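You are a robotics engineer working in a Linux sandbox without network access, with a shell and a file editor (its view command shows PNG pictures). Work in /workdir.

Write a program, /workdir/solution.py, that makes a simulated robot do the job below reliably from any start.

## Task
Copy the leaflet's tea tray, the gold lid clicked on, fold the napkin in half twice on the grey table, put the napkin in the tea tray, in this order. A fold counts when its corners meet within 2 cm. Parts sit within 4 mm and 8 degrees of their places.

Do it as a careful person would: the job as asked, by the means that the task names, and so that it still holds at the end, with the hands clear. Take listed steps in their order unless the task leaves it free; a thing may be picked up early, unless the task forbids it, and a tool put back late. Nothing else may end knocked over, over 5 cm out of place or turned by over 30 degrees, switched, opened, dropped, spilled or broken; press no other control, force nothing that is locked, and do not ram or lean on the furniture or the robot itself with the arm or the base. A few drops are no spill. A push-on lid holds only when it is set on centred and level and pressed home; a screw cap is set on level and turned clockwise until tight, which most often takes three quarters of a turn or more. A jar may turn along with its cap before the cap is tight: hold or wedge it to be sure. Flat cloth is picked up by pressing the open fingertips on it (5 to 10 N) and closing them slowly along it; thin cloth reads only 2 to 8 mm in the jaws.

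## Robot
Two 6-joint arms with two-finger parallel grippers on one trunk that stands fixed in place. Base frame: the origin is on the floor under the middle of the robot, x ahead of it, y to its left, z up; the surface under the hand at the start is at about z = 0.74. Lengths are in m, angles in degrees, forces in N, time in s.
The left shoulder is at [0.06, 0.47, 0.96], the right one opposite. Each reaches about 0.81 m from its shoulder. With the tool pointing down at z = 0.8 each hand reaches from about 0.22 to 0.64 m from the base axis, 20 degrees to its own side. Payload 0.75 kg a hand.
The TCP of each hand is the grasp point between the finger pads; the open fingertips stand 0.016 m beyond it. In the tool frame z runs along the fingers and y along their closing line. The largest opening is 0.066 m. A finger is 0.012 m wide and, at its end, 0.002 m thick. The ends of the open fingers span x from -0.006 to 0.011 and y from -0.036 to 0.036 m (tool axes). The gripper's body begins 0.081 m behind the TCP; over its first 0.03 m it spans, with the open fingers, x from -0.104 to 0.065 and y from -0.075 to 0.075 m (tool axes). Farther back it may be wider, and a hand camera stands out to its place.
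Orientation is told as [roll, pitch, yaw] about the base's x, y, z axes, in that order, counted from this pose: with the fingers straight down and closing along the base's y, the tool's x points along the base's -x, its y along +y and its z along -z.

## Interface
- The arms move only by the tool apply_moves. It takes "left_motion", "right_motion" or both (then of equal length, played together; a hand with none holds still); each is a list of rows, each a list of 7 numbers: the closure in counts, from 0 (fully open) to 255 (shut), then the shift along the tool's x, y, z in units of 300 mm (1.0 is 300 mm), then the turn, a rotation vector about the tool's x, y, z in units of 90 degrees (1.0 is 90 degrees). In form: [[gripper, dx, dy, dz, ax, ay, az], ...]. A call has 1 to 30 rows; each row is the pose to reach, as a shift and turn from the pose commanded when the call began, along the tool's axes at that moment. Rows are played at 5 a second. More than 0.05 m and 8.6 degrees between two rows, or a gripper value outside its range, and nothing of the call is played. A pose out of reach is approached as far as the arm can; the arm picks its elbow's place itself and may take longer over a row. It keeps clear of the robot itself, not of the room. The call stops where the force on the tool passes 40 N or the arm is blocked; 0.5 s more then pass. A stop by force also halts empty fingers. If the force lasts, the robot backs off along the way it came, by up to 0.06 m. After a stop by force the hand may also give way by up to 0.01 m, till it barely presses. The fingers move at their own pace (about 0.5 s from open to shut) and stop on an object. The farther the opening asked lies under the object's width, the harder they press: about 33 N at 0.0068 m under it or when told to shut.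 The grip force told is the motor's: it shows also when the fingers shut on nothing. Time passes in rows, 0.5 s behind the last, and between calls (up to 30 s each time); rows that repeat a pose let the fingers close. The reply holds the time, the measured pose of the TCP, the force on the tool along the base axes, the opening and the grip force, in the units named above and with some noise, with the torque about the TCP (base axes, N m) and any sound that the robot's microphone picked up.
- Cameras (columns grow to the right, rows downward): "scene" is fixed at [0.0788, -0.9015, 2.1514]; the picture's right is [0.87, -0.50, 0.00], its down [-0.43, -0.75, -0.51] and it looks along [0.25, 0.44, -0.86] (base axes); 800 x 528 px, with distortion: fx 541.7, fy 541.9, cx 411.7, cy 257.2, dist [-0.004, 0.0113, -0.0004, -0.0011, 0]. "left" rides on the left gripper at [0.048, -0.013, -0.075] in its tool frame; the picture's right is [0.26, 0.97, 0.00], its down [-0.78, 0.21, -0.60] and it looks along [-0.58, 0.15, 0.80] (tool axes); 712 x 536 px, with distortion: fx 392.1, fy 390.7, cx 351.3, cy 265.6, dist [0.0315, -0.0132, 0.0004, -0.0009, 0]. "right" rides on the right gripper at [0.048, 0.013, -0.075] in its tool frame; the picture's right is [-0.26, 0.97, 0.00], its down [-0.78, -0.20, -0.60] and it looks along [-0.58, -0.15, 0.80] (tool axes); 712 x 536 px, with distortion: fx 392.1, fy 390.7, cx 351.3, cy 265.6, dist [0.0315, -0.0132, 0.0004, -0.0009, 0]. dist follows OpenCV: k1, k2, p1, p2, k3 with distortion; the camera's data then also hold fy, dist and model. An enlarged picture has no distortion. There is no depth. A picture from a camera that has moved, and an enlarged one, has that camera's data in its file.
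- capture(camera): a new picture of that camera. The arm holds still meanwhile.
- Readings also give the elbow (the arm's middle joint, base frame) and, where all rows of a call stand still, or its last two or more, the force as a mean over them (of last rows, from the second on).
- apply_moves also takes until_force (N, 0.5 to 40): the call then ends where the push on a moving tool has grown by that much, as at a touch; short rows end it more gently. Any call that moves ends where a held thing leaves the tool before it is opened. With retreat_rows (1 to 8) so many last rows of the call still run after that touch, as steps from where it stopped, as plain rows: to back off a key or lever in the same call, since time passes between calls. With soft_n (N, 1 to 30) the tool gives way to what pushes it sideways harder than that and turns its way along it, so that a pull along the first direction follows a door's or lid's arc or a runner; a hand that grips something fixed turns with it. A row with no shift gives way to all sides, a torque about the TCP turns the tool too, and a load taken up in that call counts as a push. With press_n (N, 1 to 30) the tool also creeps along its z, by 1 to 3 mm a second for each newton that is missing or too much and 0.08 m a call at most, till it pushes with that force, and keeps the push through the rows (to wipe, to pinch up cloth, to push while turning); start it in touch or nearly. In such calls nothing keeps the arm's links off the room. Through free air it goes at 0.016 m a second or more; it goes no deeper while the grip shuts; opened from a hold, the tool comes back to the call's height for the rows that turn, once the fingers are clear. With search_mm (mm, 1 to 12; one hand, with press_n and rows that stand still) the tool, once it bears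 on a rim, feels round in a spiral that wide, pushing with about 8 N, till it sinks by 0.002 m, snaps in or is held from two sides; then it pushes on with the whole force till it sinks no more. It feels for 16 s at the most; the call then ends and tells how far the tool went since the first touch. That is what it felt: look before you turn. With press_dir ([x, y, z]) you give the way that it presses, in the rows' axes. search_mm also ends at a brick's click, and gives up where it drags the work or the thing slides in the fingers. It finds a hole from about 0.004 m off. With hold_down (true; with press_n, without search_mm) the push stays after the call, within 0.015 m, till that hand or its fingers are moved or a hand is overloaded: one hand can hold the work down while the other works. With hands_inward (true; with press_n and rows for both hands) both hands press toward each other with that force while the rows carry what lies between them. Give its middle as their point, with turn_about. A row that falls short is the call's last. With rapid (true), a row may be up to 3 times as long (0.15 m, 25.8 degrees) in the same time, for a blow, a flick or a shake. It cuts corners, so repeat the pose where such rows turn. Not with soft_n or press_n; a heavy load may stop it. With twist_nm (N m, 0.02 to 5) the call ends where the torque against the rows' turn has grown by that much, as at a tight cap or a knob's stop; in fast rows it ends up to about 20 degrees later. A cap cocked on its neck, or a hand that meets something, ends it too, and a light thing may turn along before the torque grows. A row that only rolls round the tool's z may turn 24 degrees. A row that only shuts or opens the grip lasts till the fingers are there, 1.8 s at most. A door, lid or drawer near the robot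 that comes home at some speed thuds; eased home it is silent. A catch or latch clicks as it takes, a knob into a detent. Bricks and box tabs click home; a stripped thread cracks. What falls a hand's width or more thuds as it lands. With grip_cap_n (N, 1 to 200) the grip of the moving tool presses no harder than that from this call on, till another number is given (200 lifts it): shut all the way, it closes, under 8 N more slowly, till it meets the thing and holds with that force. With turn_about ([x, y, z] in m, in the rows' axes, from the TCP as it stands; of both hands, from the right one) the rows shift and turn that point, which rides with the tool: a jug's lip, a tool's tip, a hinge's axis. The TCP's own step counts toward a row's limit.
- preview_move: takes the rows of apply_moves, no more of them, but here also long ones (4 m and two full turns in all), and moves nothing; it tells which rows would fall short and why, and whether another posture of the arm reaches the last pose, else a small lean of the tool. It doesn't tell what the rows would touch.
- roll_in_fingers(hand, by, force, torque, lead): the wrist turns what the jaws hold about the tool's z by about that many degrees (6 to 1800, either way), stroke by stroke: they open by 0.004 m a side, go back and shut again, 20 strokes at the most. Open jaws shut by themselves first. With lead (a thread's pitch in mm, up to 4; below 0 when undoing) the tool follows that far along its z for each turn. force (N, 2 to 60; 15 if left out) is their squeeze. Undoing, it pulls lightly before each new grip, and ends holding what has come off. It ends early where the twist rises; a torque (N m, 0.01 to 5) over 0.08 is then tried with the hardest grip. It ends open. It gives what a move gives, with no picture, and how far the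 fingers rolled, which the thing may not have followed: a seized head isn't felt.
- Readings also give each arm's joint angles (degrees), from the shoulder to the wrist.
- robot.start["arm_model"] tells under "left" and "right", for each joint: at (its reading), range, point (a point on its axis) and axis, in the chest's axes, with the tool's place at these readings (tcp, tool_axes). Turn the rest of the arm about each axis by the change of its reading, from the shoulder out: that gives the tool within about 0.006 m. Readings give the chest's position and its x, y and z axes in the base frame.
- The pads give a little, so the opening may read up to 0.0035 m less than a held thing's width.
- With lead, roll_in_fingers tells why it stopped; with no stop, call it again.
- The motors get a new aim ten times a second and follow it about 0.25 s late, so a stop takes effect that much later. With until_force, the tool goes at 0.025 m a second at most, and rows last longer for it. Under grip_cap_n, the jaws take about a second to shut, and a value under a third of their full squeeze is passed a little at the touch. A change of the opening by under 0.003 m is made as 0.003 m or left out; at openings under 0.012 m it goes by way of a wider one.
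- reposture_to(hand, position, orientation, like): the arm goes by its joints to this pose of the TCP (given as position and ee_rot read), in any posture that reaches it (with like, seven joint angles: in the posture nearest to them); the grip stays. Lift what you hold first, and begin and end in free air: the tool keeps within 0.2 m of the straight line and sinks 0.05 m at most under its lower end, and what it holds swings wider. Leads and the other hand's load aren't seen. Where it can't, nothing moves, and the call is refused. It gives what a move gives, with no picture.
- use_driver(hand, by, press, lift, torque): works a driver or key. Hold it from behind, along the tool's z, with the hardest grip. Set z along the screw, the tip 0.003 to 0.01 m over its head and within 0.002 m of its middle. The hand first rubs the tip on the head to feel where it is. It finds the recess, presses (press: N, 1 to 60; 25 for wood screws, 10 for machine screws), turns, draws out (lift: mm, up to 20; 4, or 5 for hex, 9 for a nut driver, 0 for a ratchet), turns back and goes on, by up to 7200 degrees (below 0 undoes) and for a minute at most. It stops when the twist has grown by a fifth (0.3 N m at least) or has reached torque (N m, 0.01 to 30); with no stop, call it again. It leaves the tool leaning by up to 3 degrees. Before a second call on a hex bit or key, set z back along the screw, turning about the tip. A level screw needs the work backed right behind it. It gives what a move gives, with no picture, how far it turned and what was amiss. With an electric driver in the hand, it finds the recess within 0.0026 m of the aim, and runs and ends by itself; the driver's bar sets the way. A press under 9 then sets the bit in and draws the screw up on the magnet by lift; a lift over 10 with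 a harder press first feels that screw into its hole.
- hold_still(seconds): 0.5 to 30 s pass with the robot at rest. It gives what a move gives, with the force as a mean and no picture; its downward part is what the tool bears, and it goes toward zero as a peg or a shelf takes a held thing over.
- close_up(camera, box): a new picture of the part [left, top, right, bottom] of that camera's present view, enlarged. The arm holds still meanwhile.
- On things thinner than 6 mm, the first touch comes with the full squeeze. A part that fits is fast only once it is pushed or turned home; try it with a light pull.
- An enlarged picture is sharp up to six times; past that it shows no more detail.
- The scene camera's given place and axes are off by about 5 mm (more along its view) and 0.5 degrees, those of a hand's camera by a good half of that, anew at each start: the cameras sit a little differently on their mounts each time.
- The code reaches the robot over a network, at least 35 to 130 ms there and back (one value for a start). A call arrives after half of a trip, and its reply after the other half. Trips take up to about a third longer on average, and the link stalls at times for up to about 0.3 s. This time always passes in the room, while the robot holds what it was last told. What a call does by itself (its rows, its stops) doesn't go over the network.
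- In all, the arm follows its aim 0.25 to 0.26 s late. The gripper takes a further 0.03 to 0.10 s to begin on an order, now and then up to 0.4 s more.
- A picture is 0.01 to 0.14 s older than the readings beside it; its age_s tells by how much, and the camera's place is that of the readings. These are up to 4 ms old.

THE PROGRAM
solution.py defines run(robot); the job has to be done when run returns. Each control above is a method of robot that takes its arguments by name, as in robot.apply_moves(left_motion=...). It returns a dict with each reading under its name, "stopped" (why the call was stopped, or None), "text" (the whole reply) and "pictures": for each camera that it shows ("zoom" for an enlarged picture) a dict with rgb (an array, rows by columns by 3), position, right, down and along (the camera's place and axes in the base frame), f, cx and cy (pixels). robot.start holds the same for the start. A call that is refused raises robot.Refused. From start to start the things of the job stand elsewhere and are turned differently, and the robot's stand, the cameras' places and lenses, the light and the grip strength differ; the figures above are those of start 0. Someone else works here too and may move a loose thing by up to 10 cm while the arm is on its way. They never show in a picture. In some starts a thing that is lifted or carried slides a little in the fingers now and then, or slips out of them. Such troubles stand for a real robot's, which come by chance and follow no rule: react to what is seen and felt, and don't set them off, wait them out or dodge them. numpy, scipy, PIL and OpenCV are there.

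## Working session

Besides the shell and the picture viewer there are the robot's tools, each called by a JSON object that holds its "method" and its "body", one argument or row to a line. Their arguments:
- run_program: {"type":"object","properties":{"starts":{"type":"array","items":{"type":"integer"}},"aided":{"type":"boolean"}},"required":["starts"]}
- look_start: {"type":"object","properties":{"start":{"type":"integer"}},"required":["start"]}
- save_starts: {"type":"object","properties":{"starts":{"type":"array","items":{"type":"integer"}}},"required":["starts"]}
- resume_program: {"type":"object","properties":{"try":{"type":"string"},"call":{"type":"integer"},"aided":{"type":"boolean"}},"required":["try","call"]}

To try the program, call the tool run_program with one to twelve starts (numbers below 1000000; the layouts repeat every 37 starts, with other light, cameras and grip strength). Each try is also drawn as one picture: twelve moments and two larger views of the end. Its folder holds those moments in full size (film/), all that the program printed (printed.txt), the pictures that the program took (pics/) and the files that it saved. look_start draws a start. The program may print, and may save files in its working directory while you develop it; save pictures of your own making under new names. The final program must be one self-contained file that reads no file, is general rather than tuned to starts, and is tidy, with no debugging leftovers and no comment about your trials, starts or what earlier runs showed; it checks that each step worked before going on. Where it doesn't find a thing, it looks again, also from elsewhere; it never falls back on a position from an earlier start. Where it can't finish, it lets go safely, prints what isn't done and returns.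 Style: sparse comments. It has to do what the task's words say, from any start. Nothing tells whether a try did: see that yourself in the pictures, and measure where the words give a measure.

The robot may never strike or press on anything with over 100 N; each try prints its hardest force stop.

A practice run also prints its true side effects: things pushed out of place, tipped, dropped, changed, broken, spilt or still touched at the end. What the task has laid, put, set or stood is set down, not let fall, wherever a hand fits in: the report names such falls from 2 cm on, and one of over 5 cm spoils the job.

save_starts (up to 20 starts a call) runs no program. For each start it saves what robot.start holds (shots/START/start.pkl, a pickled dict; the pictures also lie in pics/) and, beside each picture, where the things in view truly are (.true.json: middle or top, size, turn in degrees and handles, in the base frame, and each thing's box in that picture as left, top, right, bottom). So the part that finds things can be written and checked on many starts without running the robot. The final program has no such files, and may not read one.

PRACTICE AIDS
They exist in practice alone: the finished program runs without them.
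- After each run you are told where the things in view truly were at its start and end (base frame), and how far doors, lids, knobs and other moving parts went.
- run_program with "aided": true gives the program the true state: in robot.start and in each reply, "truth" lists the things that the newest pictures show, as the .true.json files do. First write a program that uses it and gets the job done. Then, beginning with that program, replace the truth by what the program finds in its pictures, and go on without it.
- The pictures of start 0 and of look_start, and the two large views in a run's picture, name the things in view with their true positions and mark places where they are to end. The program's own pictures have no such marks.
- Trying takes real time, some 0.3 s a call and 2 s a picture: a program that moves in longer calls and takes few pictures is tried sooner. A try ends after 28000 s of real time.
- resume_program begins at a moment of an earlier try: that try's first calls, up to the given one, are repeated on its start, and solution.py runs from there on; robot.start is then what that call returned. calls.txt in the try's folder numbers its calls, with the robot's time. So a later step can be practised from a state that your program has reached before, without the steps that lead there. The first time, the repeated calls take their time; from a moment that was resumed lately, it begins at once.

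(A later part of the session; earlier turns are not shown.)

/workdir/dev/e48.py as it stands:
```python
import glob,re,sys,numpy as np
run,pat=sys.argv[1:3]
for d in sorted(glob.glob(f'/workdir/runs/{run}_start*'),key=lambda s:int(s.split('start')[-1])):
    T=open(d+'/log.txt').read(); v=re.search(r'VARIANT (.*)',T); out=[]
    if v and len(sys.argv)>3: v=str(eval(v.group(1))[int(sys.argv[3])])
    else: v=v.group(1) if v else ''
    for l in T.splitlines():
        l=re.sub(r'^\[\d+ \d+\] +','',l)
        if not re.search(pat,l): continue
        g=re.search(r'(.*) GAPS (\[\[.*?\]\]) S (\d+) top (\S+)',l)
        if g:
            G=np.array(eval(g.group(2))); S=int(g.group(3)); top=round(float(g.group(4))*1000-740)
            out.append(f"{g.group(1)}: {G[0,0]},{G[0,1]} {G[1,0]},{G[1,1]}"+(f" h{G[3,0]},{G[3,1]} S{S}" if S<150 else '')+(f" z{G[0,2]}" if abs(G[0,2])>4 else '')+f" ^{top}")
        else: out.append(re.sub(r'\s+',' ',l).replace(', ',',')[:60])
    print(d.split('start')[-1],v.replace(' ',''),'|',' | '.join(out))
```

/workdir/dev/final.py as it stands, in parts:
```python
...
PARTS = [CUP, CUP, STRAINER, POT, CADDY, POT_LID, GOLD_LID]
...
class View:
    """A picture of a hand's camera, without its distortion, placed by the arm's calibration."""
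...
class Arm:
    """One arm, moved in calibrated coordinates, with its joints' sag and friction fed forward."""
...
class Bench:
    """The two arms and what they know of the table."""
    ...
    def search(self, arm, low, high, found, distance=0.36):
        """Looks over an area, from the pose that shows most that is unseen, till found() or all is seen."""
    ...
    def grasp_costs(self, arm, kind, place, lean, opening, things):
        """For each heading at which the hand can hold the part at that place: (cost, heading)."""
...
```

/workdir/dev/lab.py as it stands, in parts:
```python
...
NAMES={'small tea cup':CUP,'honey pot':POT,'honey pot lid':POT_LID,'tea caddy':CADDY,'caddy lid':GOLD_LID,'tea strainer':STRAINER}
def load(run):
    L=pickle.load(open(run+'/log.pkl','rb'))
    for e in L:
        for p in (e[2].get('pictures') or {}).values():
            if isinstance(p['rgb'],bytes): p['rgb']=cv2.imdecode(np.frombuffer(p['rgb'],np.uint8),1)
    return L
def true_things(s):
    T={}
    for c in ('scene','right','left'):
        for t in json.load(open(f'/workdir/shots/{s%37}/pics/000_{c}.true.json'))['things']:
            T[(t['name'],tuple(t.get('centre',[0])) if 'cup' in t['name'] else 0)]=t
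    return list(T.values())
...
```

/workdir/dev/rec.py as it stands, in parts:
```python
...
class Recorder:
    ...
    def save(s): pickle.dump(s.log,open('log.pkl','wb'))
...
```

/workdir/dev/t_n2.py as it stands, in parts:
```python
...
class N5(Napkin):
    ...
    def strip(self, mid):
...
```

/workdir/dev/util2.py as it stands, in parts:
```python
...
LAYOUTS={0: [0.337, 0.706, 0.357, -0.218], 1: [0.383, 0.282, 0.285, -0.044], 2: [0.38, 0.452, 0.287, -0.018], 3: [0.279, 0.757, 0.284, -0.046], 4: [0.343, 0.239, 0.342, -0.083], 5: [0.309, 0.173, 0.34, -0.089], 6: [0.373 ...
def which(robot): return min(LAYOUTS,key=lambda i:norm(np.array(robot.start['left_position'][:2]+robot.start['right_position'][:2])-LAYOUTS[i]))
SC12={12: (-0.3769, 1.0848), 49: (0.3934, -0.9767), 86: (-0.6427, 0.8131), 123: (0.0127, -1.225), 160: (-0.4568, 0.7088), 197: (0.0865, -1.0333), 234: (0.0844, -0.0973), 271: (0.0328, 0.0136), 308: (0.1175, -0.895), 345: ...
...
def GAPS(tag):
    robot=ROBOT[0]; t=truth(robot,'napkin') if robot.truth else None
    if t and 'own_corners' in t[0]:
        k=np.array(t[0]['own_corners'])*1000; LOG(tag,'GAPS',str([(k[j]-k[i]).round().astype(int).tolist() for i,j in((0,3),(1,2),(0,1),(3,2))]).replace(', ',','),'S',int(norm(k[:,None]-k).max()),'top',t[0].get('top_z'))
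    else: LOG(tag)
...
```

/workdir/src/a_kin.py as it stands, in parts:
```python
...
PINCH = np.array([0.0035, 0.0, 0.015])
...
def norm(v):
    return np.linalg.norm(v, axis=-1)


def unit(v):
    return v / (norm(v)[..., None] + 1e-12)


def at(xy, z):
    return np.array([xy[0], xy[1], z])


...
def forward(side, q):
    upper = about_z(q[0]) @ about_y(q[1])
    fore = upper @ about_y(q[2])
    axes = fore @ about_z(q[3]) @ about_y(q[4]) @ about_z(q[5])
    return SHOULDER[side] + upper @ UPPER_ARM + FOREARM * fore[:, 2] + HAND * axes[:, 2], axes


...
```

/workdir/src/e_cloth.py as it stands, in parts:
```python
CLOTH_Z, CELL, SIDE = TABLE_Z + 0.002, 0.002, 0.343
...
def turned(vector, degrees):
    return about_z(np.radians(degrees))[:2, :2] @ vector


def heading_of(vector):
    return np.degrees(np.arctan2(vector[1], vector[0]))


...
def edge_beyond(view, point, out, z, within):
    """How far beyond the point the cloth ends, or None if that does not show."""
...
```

```bash
cd /workdir; python dev/e48.py 057 "FOLD|IN TRAY"; for d in runs/057*; do echo $d $(tail -1 $d/log.txt | cut -c1-20) $(cat $d/printed.txt | tr '\n' '|' | cut -c1-400); done
```

```text
31  | FOLD 1: 4,-9 5,-8 ^14 | FOLD 2: 22,2 6,22 h-17,1 S31 ^36 | IN TRAY: 21,1 4,16 h-18,1 S26 ^39
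35  | 
36  | 
38  | FOLD 1: 6,-7 4,-6 ^14 | FOLD 2: 8,-6 -19,14 h-21,1 S23 ^42 | IN TRAY: 10,-1 -14,14 h-16,11 S19 ^39
39  | FOLD 1: 2,-9 5,-9 ^15 | FOLD 2: 16,-2 -2,10 h10,2 S29 ^26 | IN TRAY: 17,-1 -1,6 h10,2 S28 ^34
46  | FOLD 1: 7,-6 4,-7 ^14 | FOLD 2: 12,2 3,18 h10,2 S23 ^46 | IN TRAY: 20,13 6,16 h9,1 S32 ^37
48  | FOLD 1: -22,-18 4,-19 ^17 | FOLD 2: -37,-20 3,34 h-28,7 S82 ^40 | IN TRAY: -29,-18 -2,27 h-27,2 S69 ^33 | IN TRAY: -27,-15 -1,27 h-28,3 S66 ^31
51  | FOLD 1: -19,-18 6,-18 ^17 | FOLD 2: -37,-32 14,62 h19,7 S92 ^40 | IN TRAY: -25,-13 21,27 h14,4 S48 ^35
57  | FOLD 1: 6,-8 5,-7 ^14 | FOLD 2: -3,3 0,23 h9,-5 S29 ^34 | IN TRAY: -3,4 -1,21 h10,-4 S27 ^40
61  | FOLD 1: 4,-9 5,-9 ^15 | FOLD 2: 17,3 9,41 h8,-6 S47 ^29 | IN TRAY: 21,7 3,17 h9,-2 S30 ^37
65  | FOLD 1: 5,-7 3,-6 ^14 | FOLD 2: 18,0 6,16 h-14,1 S25 ^24 | IN TRAY: 18,-1 7,14 h-12,8 S19 ^29
67  | FOLD 1: 16,-6 4,-5 ^18 | FOLD 2: 13,0 3,9 h-25,1 S29 ^34 | IN TRAY: 20,5 3,-1 h-20,13 S27 ^27
runs/057_start31 [424 728] tray f
runs/057_start35 [191 330] after the honey pot is not on its seat|the honey pot is not where it was|Not done: laying the tea tray, the first fold, the second fold, putting the napkin in the tray, because the honey pot was not found standing on the table.|
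runs/057_start36 [106 165] take str the left hand cannot get at the strainer|the left hand cannot get at the strainer|the left hand cannot get at the strainer|the left hand cannot get at the strainer|the left hand cannot get at the strainer|the left hand cannot get at the strainer|the left hand cannot get at the strainer|the left hand cannot get at the strainer|the left hand cannot get at the strainer|the left hand cannot get at the
runs/057_start38 [421 711] tray f the cup is not where it was|
runs/057_start39 [434 710] tray f
runs/057_start46 [417 664] tray f
runs/057_start48 [456 751] tray f
runs/057_start51 [443 696] tray f
runs/057_start57 [403 644] tray f
runs/057_start61 [411 684] tray f
runs/057_start65 [417 664] tray f
runs/057_start67 [400 656] tray f
```

```bash
cd /workdir; python dev/e58.py 057; python dev/e57.py 057; cat dev/e58.py; cat dev/e57.py; tail -22 runs/057_start35/log.txt | cut -c1-170; tail -8 runs/057_start36/log.txt | cut -c1-170
```

```text
057 31 L+2>4 R+4>5 | 38 L+1>6 R+4>4 | 39 L-2>2 R-1>5 | 46 L+4>7 R+8>4 | 48 L-9>-22 R-3>4 | 51 L-4>-19 R-2>6 | 57 L-2>6 R+2>5 | 61 L+3>4 R+5>5 | 65 L+0>5 R+2>3 | 67 L+3>16 R+5>4
057_31     353     4     1   154     9     6   -18    -0    25     4     5    22     2     6    22   -17     1
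057_38     352     6     1   155     8     4   -18     3    20     6     4     8    -6   -19    14   -21     1
057_39     351     3     5   145     6    -7   -22    -6    26     2     5    16    -2    -2    10    10     2
057_46     355    -1     2   157    11    -3   -18    -0    20     7     4    12     2     3    18    10     2
057_57     350     6     5   150     8     7   -18     2    24     6     5    -3     3     0    23     9    -5
057_61     355    -0     0   153    11    -0   -17    -1    22     4     5    17     3     9    41     8    -6
057_65     351     5     5   149     4     8   -17     2    21     5     3    18     0     6    16   -14     1
057_67     351    10     5   150     7     4   -14    -8    26    16     4    13     0     3     9   -25     1
           len    ly    ry    lx    rx    Ex    Ey    Wx    Wy    m0    m1    ax    ay    bx    by    hx    hy
mean     352.2   4.1   3.2 151.5   8.1   2.2 -17.8  -1.0  23.2   6.2   4.4  12.9   0.2   0.8  19.1  -5.0  -0.4
sd         1.8   3.1   2.1   3.4   2.3   4.9   2.2   3.7   2.5   4.0   0.7   7.2   2.9   8.2   9.5  14.6   3.0
ax        0.41 -0.30 -0.20  0.01 -0.00 -0.23 -0.09 -0.34  0.11 -0.19 -0.12  1.00  0.03  0.44  0.06 -0.26  0.40
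ay        0.31 -0.32 -0.02  0.08  0.38  0.06  0.24 -0.03  0.17 -0.01  0.33  0.03  1.00  0.87  0.60  0.46 -0.53
bx        0.29 -0.28  0.13 -0.11  0.13 -0.03  0.23 -0.27  0.26  0.01  0.10  0.44  0.87  1.00  0.45  0.26 -0.28
by        0.59 -0.58 -0.59  0.32  0.59  0.03  0.13  0.35 -0.29 -0.37  0.43  0.06  0.60  0.45  1.00  0.42 -0.82
hx        0.28 -0.68 -0.00 -0.12  0.33 -0.61 -0.56  0.08 -0.04 -0.52  0.48 -0.26  0.46  0.26  0.42  1.00 -0.42
hy       -0.10  0.15  0.20  0.02 -0.31 -0.20 -0.25 -0.29  0.07  0.14 -0.47  0.40 -0.53 -0.28 -0.82 -0.42  1.00
import glob,re,sys,pickle,numpy as np
exec(open('/workdir/dev/lab.py').read())
for run in sys.argv[1:]:
  out=[]
  for d in sorted(glob.glob(f'/workdir/runs/{run}_start*'),key=lambda s:int(s.split('start')[-1])):
    T=open(d+'/log.txt').read().split('TRIAL')[0]
    m=re.findall(r'\[(\d+) \d+\] PINCH 1 (\[.*?\]) (\[\[.*\]\])',T); F=re.findall(r'FOLD 1 GAPS (\[\[.*?\]\])',T)
    if not m or not F: continue
    L=pickle.load(open(d+'/log.pkl','rb')); E={e[2].get('n'):e for e in L if e[0]!='mark'}
    k=None
    for i in range(int(m[-1][0])-7,0,-1):
        for t in E[i][2].get('truth') or []:
            if t['name']=='napkin' and 'own_corners' in t and k is None: k=np.array(t['own_corners'])[:,:2]*1000
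        if k is not None: break
    tips=np.array(eval(m[-1][2]))[:,:2]; k=k[np.argsort(k[:,1])]; F=np.array(eval(F[-1])); r=[]
    for t,e in zip(tips,(k[2:],k[:2])):
        e=e[np.argsort(e[:,0])]; r.append((t-e.mean(0))@unit(e[1]-e[0]))
    out.append('%s L%+.0f>%d R%+.0f>%d'%(d.split('start')[-1],r[0],F[0,0],r[1],F[1,0]))
  print(run,' | '.join(out))
import glob,re,sys,pickle,numpy as np
exec(open('/workdir/dev/lab.py').read())
R=[]
for run in sys.argv[1:]:
  for d in sorted(glob.glob(f'/workdir/runs/{run}_start*'),key=lambda s:int(s.split('start')[-1])):
    T=open(d+'/log.txt').read().split('TRIAL')[0]
    g=lambda tag:[(int(n),np.array(eval(m))[:,:2]) for n,m in re.findall(r'\[(\d+) \d+\] '+tag+r' GAPS (\[\[.*?\]\])',T)]
    if not g('FOLD 2'): continue
    G=g('FOLD 2')[0][1]; n1,F=g('FOLD 1')[-1]; n2,P=g('2 pinched')[-1]
    if abs(G).max()>60: continue
    size=[float(x) for x in re.findall(r'strip \[(.*?)\]',T)[-1].split()]
    L=pickle.load(open(d+'/log.pkl','rb')); E={e[2].get('n'):e for e in L if e[0]!='mark'}
    def corners(n):
        for i in range(n,0,-1):
            for t in E[i][2].get('truth') or []:
                if t['name']=='napkin' and 'own_corners' in t: return np.array(t['own_corners'])[:,:2]*1000
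    def tips(n,side):
        dd=E[n][2]; r=dd if side+'_position' in dd else E[n][3]
        ax=Rotation.from_euler('xyz',r[side+'_ee_rot'],degrees=True).as_matrix()@DOWN_AXES
        p,a=forward(side,inverse(side,np.array(r[side+'_position']),ax)+dd['arms'][side][0]); return (p+a@PINCH)[:2]*1000
    k=corners(n1); k=k[np.argsort(k[:,1])]; near=k.mean(0); al=unit(k[2:].mean(0)-k[:2].mean(0))
    l,r=tips(n2,'left'),tips(n2,'right'); k2=corners(n2); k2=k2[np.argsort(k2[:,1])]
    row=[size[1],(l-near)@al,(r-near)@al,(l-near)@turned(al,-90),(r-near)@turned(al,-90),*((k2[2:].mean(0)-k[2:].mean(0))),*((k2[:2].mean(0)-k[:2].mean(0))),F[0,0],F[1,0],*G[0],*G[1],*G[3]]
    R.append(row); print(d.split('/')[-1].replace('start','').ljust(8),' '.join('%5.0f'%v for v in row))
R=np.array(R); np.save('/workdir/dev/R57.npy',R)
N='len ly ry lx rx Ex Ey Wx Wy m0 m1 ax ay bx by hx hy'.split(); print(' '*8,' '.join('%5s'%n for n in N)); print('mean    ',' '.join('%5.1f'%v for v in R.mean(0))); print('sd      ',' '.join('%5.1f'%v for v in R.std(0)))
C=np.corrcoef(R.T)
for i in range(11,17): print(N[i].ljust(8),' '.join('%5.2f'%v for v in C[i]))
[156 255]     opening 0.051 miss [1.3 0.2 0.8]
[159 261]     held honey pot share 0.85 n 115 moved [  0.6  -0.7 -22.1] tilt [ 0.4 -0.8]
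[159 261]     held honey pot share 0.22 n 98 moved [-1.9  1.4 -2.3] tilt [ 1.  -0.2]
[160 263]     set down [-0.6 -0.1 -0.8] F [0.1, 0.0, 10.6]
[168 276]   take honey pot right lean 0 off [-0.3 -0.4 -0.4]
[170 281]     before closing [ 0.2 -0.1 -1.4] False
[171 287]     opening 0.0513 miss [1.1 0.2 2.4]
[174 293]     held honey pot share 0.65 n 109 moved [-0.4  1.5  0.8] tilt [ 0.3 -1.3]
[174 293]     tray fit 0.33 58 [ 1.   0.4 -0.8]
[176 295]     held honey pot share 0.80 n 120 moved [ 0.4 -0.6 -0.3] tilt [-0.1  1.1]
[176 295]     tray fit 0.86 45 [ 0.1 -0.3 -0.4]
[178 299]     held honey pot share 0.80 n 114 moved [-0.   0.   0.1] tilt [ 0.4 -0.2]
[178 299]     tray fit 0.50 59 [-0.3 -0.2 -0.5]
[178 299]     over seat [-2.6  2.1 27.8]
[183 303]     held honey pot share 0.78 n 114 moved [ 0. -0. -0.] tilt [0.3 0.1]
[183 303]     tray fit 0.60 45 [-0.4 -0.1 -0.6]
[183 303]     over seat [-0.4 -0.3 15.1]
[184 305]     seated [ 1.4 -0.4  6.6] F [-3.9, 0.0, 17.3]
[185 322]     searched [-4.4 -8.1 -0.4]
[191 330]     tray fit 0.44 151 [ 4.6 -1.3 -0.4]
[191 330]     after honey pot share 0.35 n 155 off [-1.8 -4.2 -2.2] tilt [2.4 2.7]
[191 330]     after honey pot share 0.39 n 151 off [ -3.1 -10.3  -5.9] tilt [11.4  4.9]
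[95 152]     over seat [ 0.4  1.8 17.9]
[98 154]     held cup share 0.69 n 112 moved [-0.  0. -0.] tilt [ 0.1 -0.1]
[98 154]     tray fit 0.87 60 [-0.1 -0.4 -1.1]
[98 154]     over seat [-0.1  0.3 14.8]
[99 156]     seated [0.3 0.5 0.1] F [-2.1, -1.4, 12.3]
[104 161]     tray fit 0.48 128 [ 0.4 -1.1 -1.1]
[104 161]     after cup share 0.85 n 117 off [-0.1  0.8  1. ] tilt [0.3 0.4]
[106 165]   take strainer left lean 35 off [ 37.  -32.2  -1.2]
```

View /workdir/runs/057_start35/film.png

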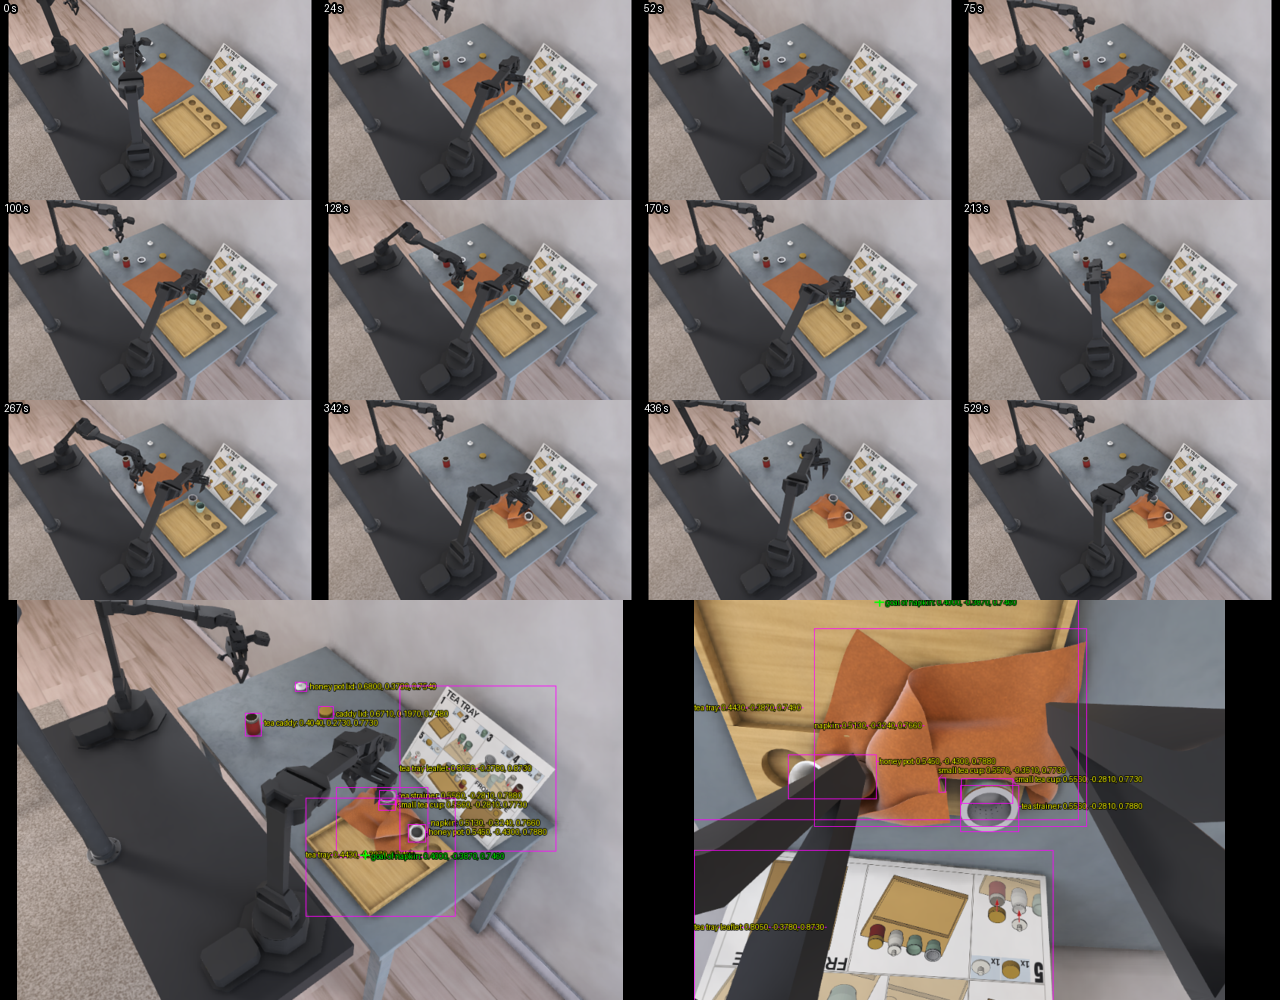

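```bash
cd /workdir; grep -n "" runs/057_start35/log.txt | sed -n '/\[14[0-9] /,/\[161 /p' | cut -c1-150 | tail -12; sed -n '150,178p' runs/057_start35/calls.txt | cut -c1-130; python dev/pk.py dev/n124.jpg 3 480 - 057_35:159,165,168,174,176,178
```

```text
81:[176 295]     tray fit 0.86 45 [ 0.1 -0.3 -0.4]
82:[178 299]     held honey pot share 0.80 n 114 moved [-0.   0.   0.1] tilt [ 0.4 -0.2]
83:[178 299]     tray fit 0.50 59 [-0.3 -0.2 -0.5]
84:[178 299]     over seat [-2.6  2.1 27.8]
85:[183 303]     held honey pot share 0.78 n 114 moved [ 0. -0. -0.] tilt [0.3 0.1]
86:[183 303]     tray fit 0.60 45 [-0.4 -0.1 -0.6]
87:[183 303]     over seat [-0.4 -0.3 15.1]
88:[184 305]     seated [ 1.4 -0.4  6.6] F [-3.9, 0.0, 17.3]
89:[185 322]     searched [-4.4 -8.1 -0.4]
90:[191 330]     tray fit 0.44 151 [ 4.6 -1.3 -0.4]
91:[191 330]     after honey pot share 0.35 n 155 off [-1.8 -4.2 -2.2] tilt [2.4 2.7]
92:[191 330]     after honey pot share 0.39 n 151 off [ -3.1 -10.3  -5.9] tilt [11.4  4.9]
150 244.8 s capture
151 247.7 s apply_moves
152 247.8 s capture
153 250.3 s apply_moves
154 251.2 s apply_moves
155 253.4 s apply_moves
156 255.0 s apply_moves
157 256.6 s apply_moves
158 261.1 s apply_moves
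159 261.3 s capture
160 263.1 s apply_moves
161 263.9 s apply_moves
162 265.0 s apply_moves
163 267.3 s apply_moves
164 268.8 s apply_moves
165 268.9 s capture
166 272.7 s apply_moves
167 276.0 s apply_moves
168 276.2 s capture
169 278.9 s apply_moves
170 281.1 s apply_moves
171 286.8 s apply_moves
172 288.4 s apply_moves
173 292.7 s apply_moves
174 292.8 s capture
175 295.0 s apply_moves
176 295.2 s capture
177 298.8 s apply_moves
178 298.9 s capture
6
```

View /workdir/dev/n124.jpg

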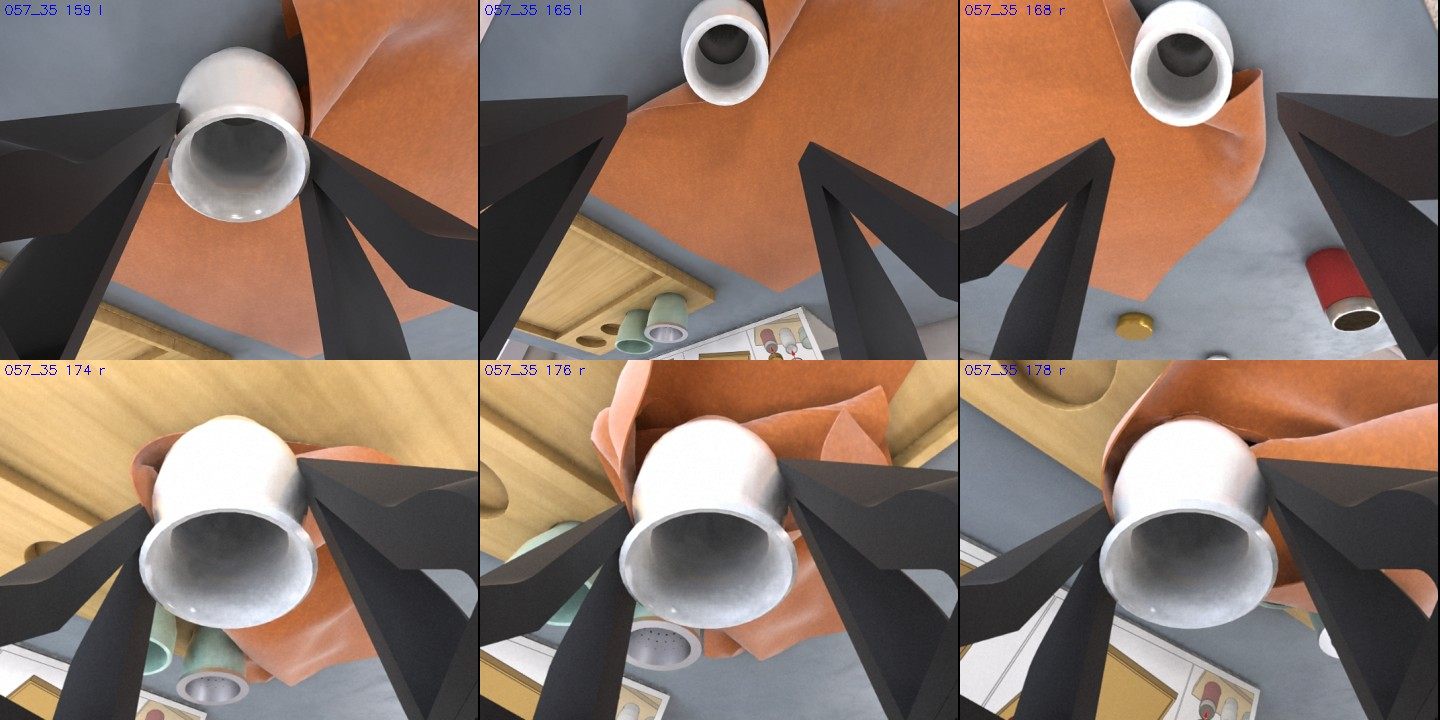

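```bash
cd /workdir; python dev/e58.py 054 056; python dev/e48.py 054 "FOLD"; echo; grep -h "held .* moved" runs/05[47]*/log.txt runs/0[12]*/log.txt 2>/dev/null | python -c "
import sys,re,collections
D=collections.defaultdict(list)
for l in sys.stdin:
    m=re.search(r'held (.*) share ([\d.]+) n \d+ moved \[(.*?)\]',l)
    if float(m[2])>.5: D[m[1]].append(float(m[3].split()[2]))
for k,v in D.items(): print(k,len(v),sorted(x for x in v if x<-3.5))
"; grep -l "slipped out" runs/*/printed.txt runs/*/log.txt | head -20; grep -h "slipped out" runs/*/printed.txt | sort | uniq -c; for s in 48 51 67 31; do grep -h "corners\|edge \|PINCH 1" runs/057_start$s/log.txt | head -5 | cut -c1-140; done
```

```text
054 1 L+2>2 R+7>7 | 2 L+1>2 R+1>5 | 3 L+3>6 R+3>3 | 4 L+3>4 R+1>4 | 6 L+9>3 R+12>4 | 7 L+2>8 R+1>4 | 15 L-7>5 R-4>3 | 16 L+1>2 R+5>3 | 22 L-2>1 R+4>2 | 32 L+4>6 R+3>6 | 33 L+0>3 R+0>3
056 12 L-8>4 R+3>5 | 49 L-5>5 R-4>5 | 86 L-8>4 R+0>3 | 123 L-11>5 R+3>4 | 160 L-7>-6 R-8>-26 | 197 L-12>2 R+3>4 | 234 L-15>-33 R+3>6 | 271 L-13>-14 R-13>-28 | 308 L-17>-32 R+2>4 | 345 L+6>72 R+3>3 | 382 L+7>77 R+6>3 | 419 L+10>71 R+2>2
1 [0.01,0,0.014,0.05] | FOLD 1: 2,-10 7,-9 ^16 | FOLD 2: 21,2 3,13 h-14,-2 S22 ^30
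2 [0.006,22,0.009,0.05] | FOLD 1: 2,-12 5,-11 ^15 | FOLD 2: 14,0 6,21 h10,2 S26 ^24
3 [0.01,0,0.009,0.05] | FOLD 1: 6,-7 3,-7 ^14 | FOLD 2: 16,1 -3,15 h-2,-1 S22 ^30
4 [0.006,0,0.014,0.04] | FOLD 1: 4,-8 4,-8 ^15 | FOLD 2: 20,4 3,10 h-1,-3 S20 ^29
6 [0.006,0,0.009,0.04] | FOLD 1: 3,-9 4,-8 ^15 | FOLD 2: 17,1 4,15 h-1,-1 S19 ^32
7 [0.01,0,0.009,0.04] | FOLD 1: 8,-8 4,-7 ^14 | FOLD 2: 16,5 -3,4 h3,-6 S22 ^24
9 [0.01,0,0.014,0.05] | 
15 [0.01,0,0.009,0.04] | FOLD 1: 5,-8 3,-6 ^14 | FOLD 2: 4,-5 -5,14 h-3,1 S19 ^27
16 [0.006,0,0.014,0.05] | FOLD 1: 2,-9 3,-9 ^15 | FOLD 2: 19,1 4,14 h-5,0 S19 ^32
22 [0.006,0,0.009,0.04] | FOLD 1: 1,-10 2,-8 ^17 | FOLD 2: 1,-19 2,19 h22,28 S35 ^30
32 [0.006,22,0.014,0.05] | FOLD 1: 6,-8 6,-8 ^15 | FOLD 2: 19,-1 -7,16 h-7,1 S24 ^37
33 [0.01,0,0.014,0.05] | FOLD 1: 3,-9 3,-8 ^15 | FOLD 2: 20,3 18,17 h6,-2 S26 ^30

cup 221 [-18.6, -6.4, -4.2]
strainer 104 [-7.0, -6.7, -5.6, -4.8]
honey pot 99 [-22.1, -13.5]
caddy 94 []
pot lid 93 []
gold lid 97 [-4.3]
runs/048_start0/printed.txt
runs/051_start11/printed.txt
runs/051_start22/printed.txt
runs/054_start22/printed.txt
runs/054_start9/printed.txt
      4 the cup slipped out
      2 the honey pot slipped out
      1 the strainer slipped out
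[354 545]   corners left [[0.0, 0.0], [0.0, 2.0]] 338
[357 553]   corners right [[-2.0, 0.0], [0.0, 2.0]] 340
[360 559]   edge left -3.0
[361 559]   edge right 9.0
[369 575] PINCH 1 [0.0039, 0.0039] [[377.0, 71.0, 742.0], [390.0, -236.0, 743.0]]
[344 510]   corners left [[0.0, 2.0], [-2.0, 0.0]] 340
[347 518]   corners right [[-2.0, 0.0], [0.0, -2.0]] 340
[350 524]   edge left -3.0
[351 524]   edge right 8.2
[359 539] PINCH 1 [0.0045, 0.0039] [[441.0, 41.0, 742.0], [483.0, -264.0, 743.0]]
[313 482]   corners left [[0.0, 2.0], [2.0, 2.0]] 335
[316 489]   corners right [[0.0, 0.0], [4.0, -4.0]] 337
[319 495]   edge left -2.2
[320 495]   edge right 7.4
[328 512] PINCH 1 [0.0046, 0.0046] [[437.0, 154.0, 742.0], [473.0, -152.0, 742.0]]
[338 535]   corners left [[0.0, 2.0], [-2.0, 0.0]] 339
[341 543]   corners right [[0.0, 0.0], [0.0, 0.0]] 338
[344 550]   edge left -3.0
[345 550]   edge right 9.0
[352 568] PINCH 1 [0.0018, 0.0022] [[465.0, 87.0, 742.0], [446.0, -223.0, 743.0]]
```

```bash
cd /workdir; sed -n '20,60p' dev/lab.py | cut -c1-220; cat > dev/e60.py <<'EOF'
import glob,re,sys,pickle,numpy as np
exec(open('/workdir/dev/lab.py').read())
class FA:
    def __init__(s,side,e):
        s.side=side; s.bias,s.camera,s.grey,_=e[2]['arms'][side]; s.r=e[2] if side+'_position' in e[2] else e[3]
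    def read(s,n): return s.r[s.side+'_'+n]
    joints=Arm.joints
R=[]
for run in sys.argv[1:]:
  for d in sorted(glob.glob(f'/workdir/runs/{run}_start*'),key=lambda s:int(s.split('start')[-1])):
    T=open(d+'/log.txt').read().split('TRIAL')[0]
    g=lambda tag:[(int(n),np.array(eval(m))[:,:2]) for n,m in re.findall(r'\[(\d+) \d+\] '+tag+r' GAPS (\[\[.*?\]\])',T)]
    if not g('FOLD 2') or len(g('FOLD 1'))>1: continue
    G=g('FOLD 2')[0][1]; n1,F=g('FOLD 1')[-1]; n2,P=g('2 pinched')[-1]
    if abs(F[:2,0]).max()>17 or abs(G).max()>60: continue
    n0=int(re.findall(r'\[(\d+) \d+\] PINCH 1',T)[-1]); dl=float(re.findall(r'DL ([\d.]+)',T)[0])
    L=pickle.load(open(d+'/log.pkl','rb')); E={e[2].get('n'):e for e in L if e[0]!='mark'}
    k=[np.array(t['own_corners'])[:,:2] for i in range(n0,n1+1) for t in E[i][2].get('truth') or [] if t['name']=='napkin' and 'own_corners' in t][-1]
    k=k[np.argsort(k[:,1])]; al=unit(k[2:].mean(0)-k[:2].mean(0)); ac=turned(al,-90); o={}
    for i in range(n0,n1+1):
        if E[i][0]!='capture': continue
        side=E[i][1]['camera']; p=dict(E[i][2]['pictures'][side]); p['rgb']=cv2.imdecode(np.frombuffer(p['rgb'],np.uint8),1); v=View(p,FA(side,E[i]))
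        for end,sg,kk in(('E',1,k[2:]),('W',-1,k[:2])):
            b=kk[np.argmax(kk@al*sg)]; r=[edge_beyond(v,b+x*ac,sg*al,CLOTH_Z,.03) for x in(.03,.14)]
            o.setdefault(side[0]+end,[np.nan if x is None else x*sg*1000 for x in r])
    r=E[n2][2] if 'left_position' in E[n2][2] else E[n2][3]; a=FA('left',E[n2]); p,ax=forward('left',a.joints()+a.bias); ly=((p+ax@PINCH)[:2]-k.mean(0))@al*1000
    h=(G[2,0]+G[3,0])/2
    row=[dl,ly,*o.get('lE',[np.nan]*2),*o.get('rW',[np.nan]*2),*o.get('lW',[np.nan]*2),*o.get('rE',[np.nan]*2),heading_of(al)-90,h]; R.append(row)
    print(d.split('/')[-1].replace('start','').ljust(8),' '.join('%5.0f'%v for v in row))
print('            dl    ly   lE1   lE2   rW1   rW2   lW1   lW2   rE1   rE2   ang     h')
np.save('/workdir/dev/R60.npy',R)
EOF
python dev/e60.py 054 057 055 056
```

```text
    if im is None: im=np.ascontiguousarray(v.rgb[:,:,::-1].astype(np.uint8))
    for u in v.project(pts): cv2.circle(im,(int(u[0]*8),int(u[1]*8)),8,col,-1,cv2.LINE_AA,3)
    return im
def sheet(ims,name,cols=3,w=600):
    ims=[cv2.resize(i,(w,int(w*ims[0].shape[0]/ims[0].shape[1])),interpolation=cv2.INTER_AREA) for i in ims]
    while len(ims)%cols: ims.append(ims[0]*0)
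    cv2.imwrite(name,np.vstack([np.hstack(ims[i:i+cols]) for i in range(0,len(ims),cols)]),[1,88])
class FA:
    def __init__(s,side,entry):
        s.side=side; s.bias,s.camera,s.grey,_=entry[2]['arms'][side]; s.readings=entry[3]; s.greys=[]; s.held=None
    read=Arm.read; joints=Arm.joints; pose=Arm.pose; tips=Arm.tips
def view_at(L,n):
    e=[e for e in L if e[0]=='capture' and e[2]['n']==n][0]; side=e[1]['camera']; return View(e[2]['pictures'][side],FA(side,e))
def call_of(run,tag):
    import re
    return [int(l[1:].split()[0]) for l in open(run+'/log.txt') if re.search(tag,l)]
054_1       10     4    -3   -12     1    -1     1   nan   nan   nan    -0    -5
054_2        6     5    -3   -11   -11     1     2   nan    -4   -11    -0    14
054_3       10     6    -2    -9     1     0     2   nan   nan   nan    -1     8
054_4        6    -1    -4   -13    -0     1    -0   nan    -3    -9     0     8
054_6        6    -0    -0    -9     1     2     3   nan    -1   nan    -1     6
054_7       10     3    -2   -11    -1    -3     1   nan   nan   nan    -1    12
054_15      10     5    -3   -11     3     1     1   nan    -3    -7    -1     2
054_16       6    -3    -4   -15    -1    -3    -1   nan    -3   -13    -1     2
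054_22       6     2    -1   -10     3     5     3   nan   nan   nan    -2    22
054_32       6    -0    -4   -13     0     2     0   nan    -4   nan    -1     6
054_33      10    -1    -3   -12     1    -0     2   nan    -3   -11    -1     7
057_31      11     4    -4   -13    -1    -3     1   nan    -4   nan    -0    -9
057_38      11     6    -3   -11     0    -1     2   nan    -3   nan    -1    -8
057_39       8     3    -2   -11     1     0     2   nan    -1   nan    -0    19
057_46       8    -1    -1   -10    -1    -3   -23   nan   nan   nan    -1    14
057_57      11     6    -1   -10     1     3   -19   nan    -2    -9    -1     8
057_61       8    -0    -3   -13    -1    -3    -0   nan    -5   -14    -0    12
057_65      11     5    -1   -10     3     1     3   nan     1   nan    -1    -8
057_67      11    10    -1    -8     1     1     3   nan   nan   nan    -2   -20
055_12       8     9    -1    -5     5     7   -24   nan     3   nan    -2    -4
055_49       8    11     3     2     6     9     5   nan     4   nan    -4   -15
055_86       8     6    -2    -6     4     5   -19   nan   nan   nan    -2    -3
055_123      8     9     1    -3     4     6   -17   nan     3     2    -2     6
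055_160      8     7     1    -5     4     3   -28   -29   nan   nan    -2    -2
055_197      8    10     0    -4     1     3     4   nan   nan   nan    -3    -7
055_234      8     8     0    -2     3     6     4   nan    -0     3    -4   -20
055_271      8     3    -1    -8     2     3     1   nan    -1    -7    -2    22
055_308      8    10     0    -3     3     5     3   nan    -0     2    -4    -5
055_345      8     6    -1    -7     4     4     3   nan   nan   nan    -2    11
055_382      8     9    -0    -6     5     8   -18   nan     2   nan    -2    -3
055_419      8     7    -1    -7     3     5   -17   nan     1    -4    -2    -8
056_12       7     7    -1    -6     5     5   -28   nan     3   nan    -2   -16
056_86       7     6    -1    -5     4     5   -18   nan   nan   nan    -2    -0
056_123      7     5    -1    -5     4     5   -15   nan     3    -0    -2     5
056_197      7     8    -1    -6     4     5     3   nan   nan   nan    -2    -8
            dl    ly   lE1   lE2   rW1   rW2   lW1   lW2   rE1   rE2   ang     h
```

```bash
cd /workdir; cat > dev/e61.py <<'EOF'
exec(open('/workdir/dev/lab.py').read())
S=pickle.load(open('shots/0/start.pkl','rb'))
print([j['range'] for j in (S['arm_model']['left']['joints'] if 'joints' in S['arm_model']['left'] else S['arm_model']['left'].values()) if isinstance(j,dict) and 'range' in j])
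class Rb: start=S
b=Bench(Rb()); a=b.left
for kind in set(PARTS):
    r=[]
    for lean in range(30,56,5):
        ok=[d for d in np.arange(.66,.80,.003) if b.grasp_costs(a,kind,at(a.shoulder[:2]+d*unit(np.array([.662,-.336])),.74),lean,.06,[])]
        r.append((lean,round(max(ok)*1000) if ok else 0))
    print(kind.name,r)
print(sorted([round(norm(np.array(t['centre'][:2])-[.06,.47])*1000) for s in range(37) for t in true_things(s) if t['name'] in NAMES])[-25:])
EOF
python dev/e61.py; grep -h "take .* off" runs/05[47]*/log.txt runs/04[89]*/log.txt runs/05[0-3]*/log.txt | python -c "
import sys,re,numpy as np
for l in sys.stdin:
    v=[float(x) for x in re.search(r'off \[(.*?)\]',l)[1].split()]
    if np.hypot(*v[:2])>15: print(l.strip())
"; cat runs/05[47]*/printed.txt | sort | uniq -c | sort -rn | head -20
```

```text
[]
cup [(30, 696), (35, 708), (40, 720), (45, 732), (50, 738), (55, 744)]
honey pot [(30, 696), (35, 708), (40, 720), (45, 729), (50, 738), (55, 744)]
caddy [(30, 696), (35, 711), (40, 723), (45, 732), (50, 741), (55, 747)]
gold lid [(30, 687), (35, 702), (40, 711), (45, 720), (50, 726), (55, 0)]
pot lid [(30, 690), (35, 705), (40, 714), (45, 726), (50, 732), (55, 732)]
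strainer [(30, 693), (35, 705), (40, 717), (45, 726), (50, 735), (55, 735)]
[650, 657, 658, 661, 664, 667, 668, 669, 672, 673, 676, 688, 690, 692, 692, 693, 695, 702, 702, 703, 705, 711, 721, 734, 734]
[40 80]   take cup right lean 0 off [16.6 11.2  0.7]
[228 354]   take pot lid left lean 0 off [33.  50.7  1.1]
[192 293]   take caddy left lean 0 off [ 85.7 -27.5  -0.8]
[77 118]   take cup left lean 15 off [ 51.2 -77.5   0.2]
[231 359]   take pot lid left lean 0 off [ 22.8 -47.1   0.2]
[70 119]   take cup left lean 0 off [ 53.1 -28.5   0.1]
[243 388]   take pot lid left lean 0 off [58.5  4.8  1.1]
[39 79]   take cup right lean 0 off [-16.9 -10.2   1.1]
[106 165]   take strainer left lean 35 off [ 37.  -32.2  -1.2]
[48 100]   take cup right lean 0 off [17.1 11.3  0.5]
[196 310]   take caddy left lean 15 off [ 34.1 -65.3   0.1]
[29 60]   take cup left lean 0 off [ 75.2 -38.2   0.2]
[170 264]   take honey pot left lean 20 off [56.6 21.8 -0.3]
     10 the left hand cannot get at the strainer
      2 the cup is not where it was
      2 Not done: laying the tea tray, the first fold, the second fold, putting the napkin in the tray, because the honey pot was not found standing on the table.
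      1 the strainer slipped out
      1 the honey pot slipped out
      1 the honey pot is not where it was
      1 the honey pot is not on its seat
      1 the cup slipped out
      1 Not done: laying the tea tray, the first fold, the second fold, putting the napkin in the tray, because the strainer is not in its place.
```

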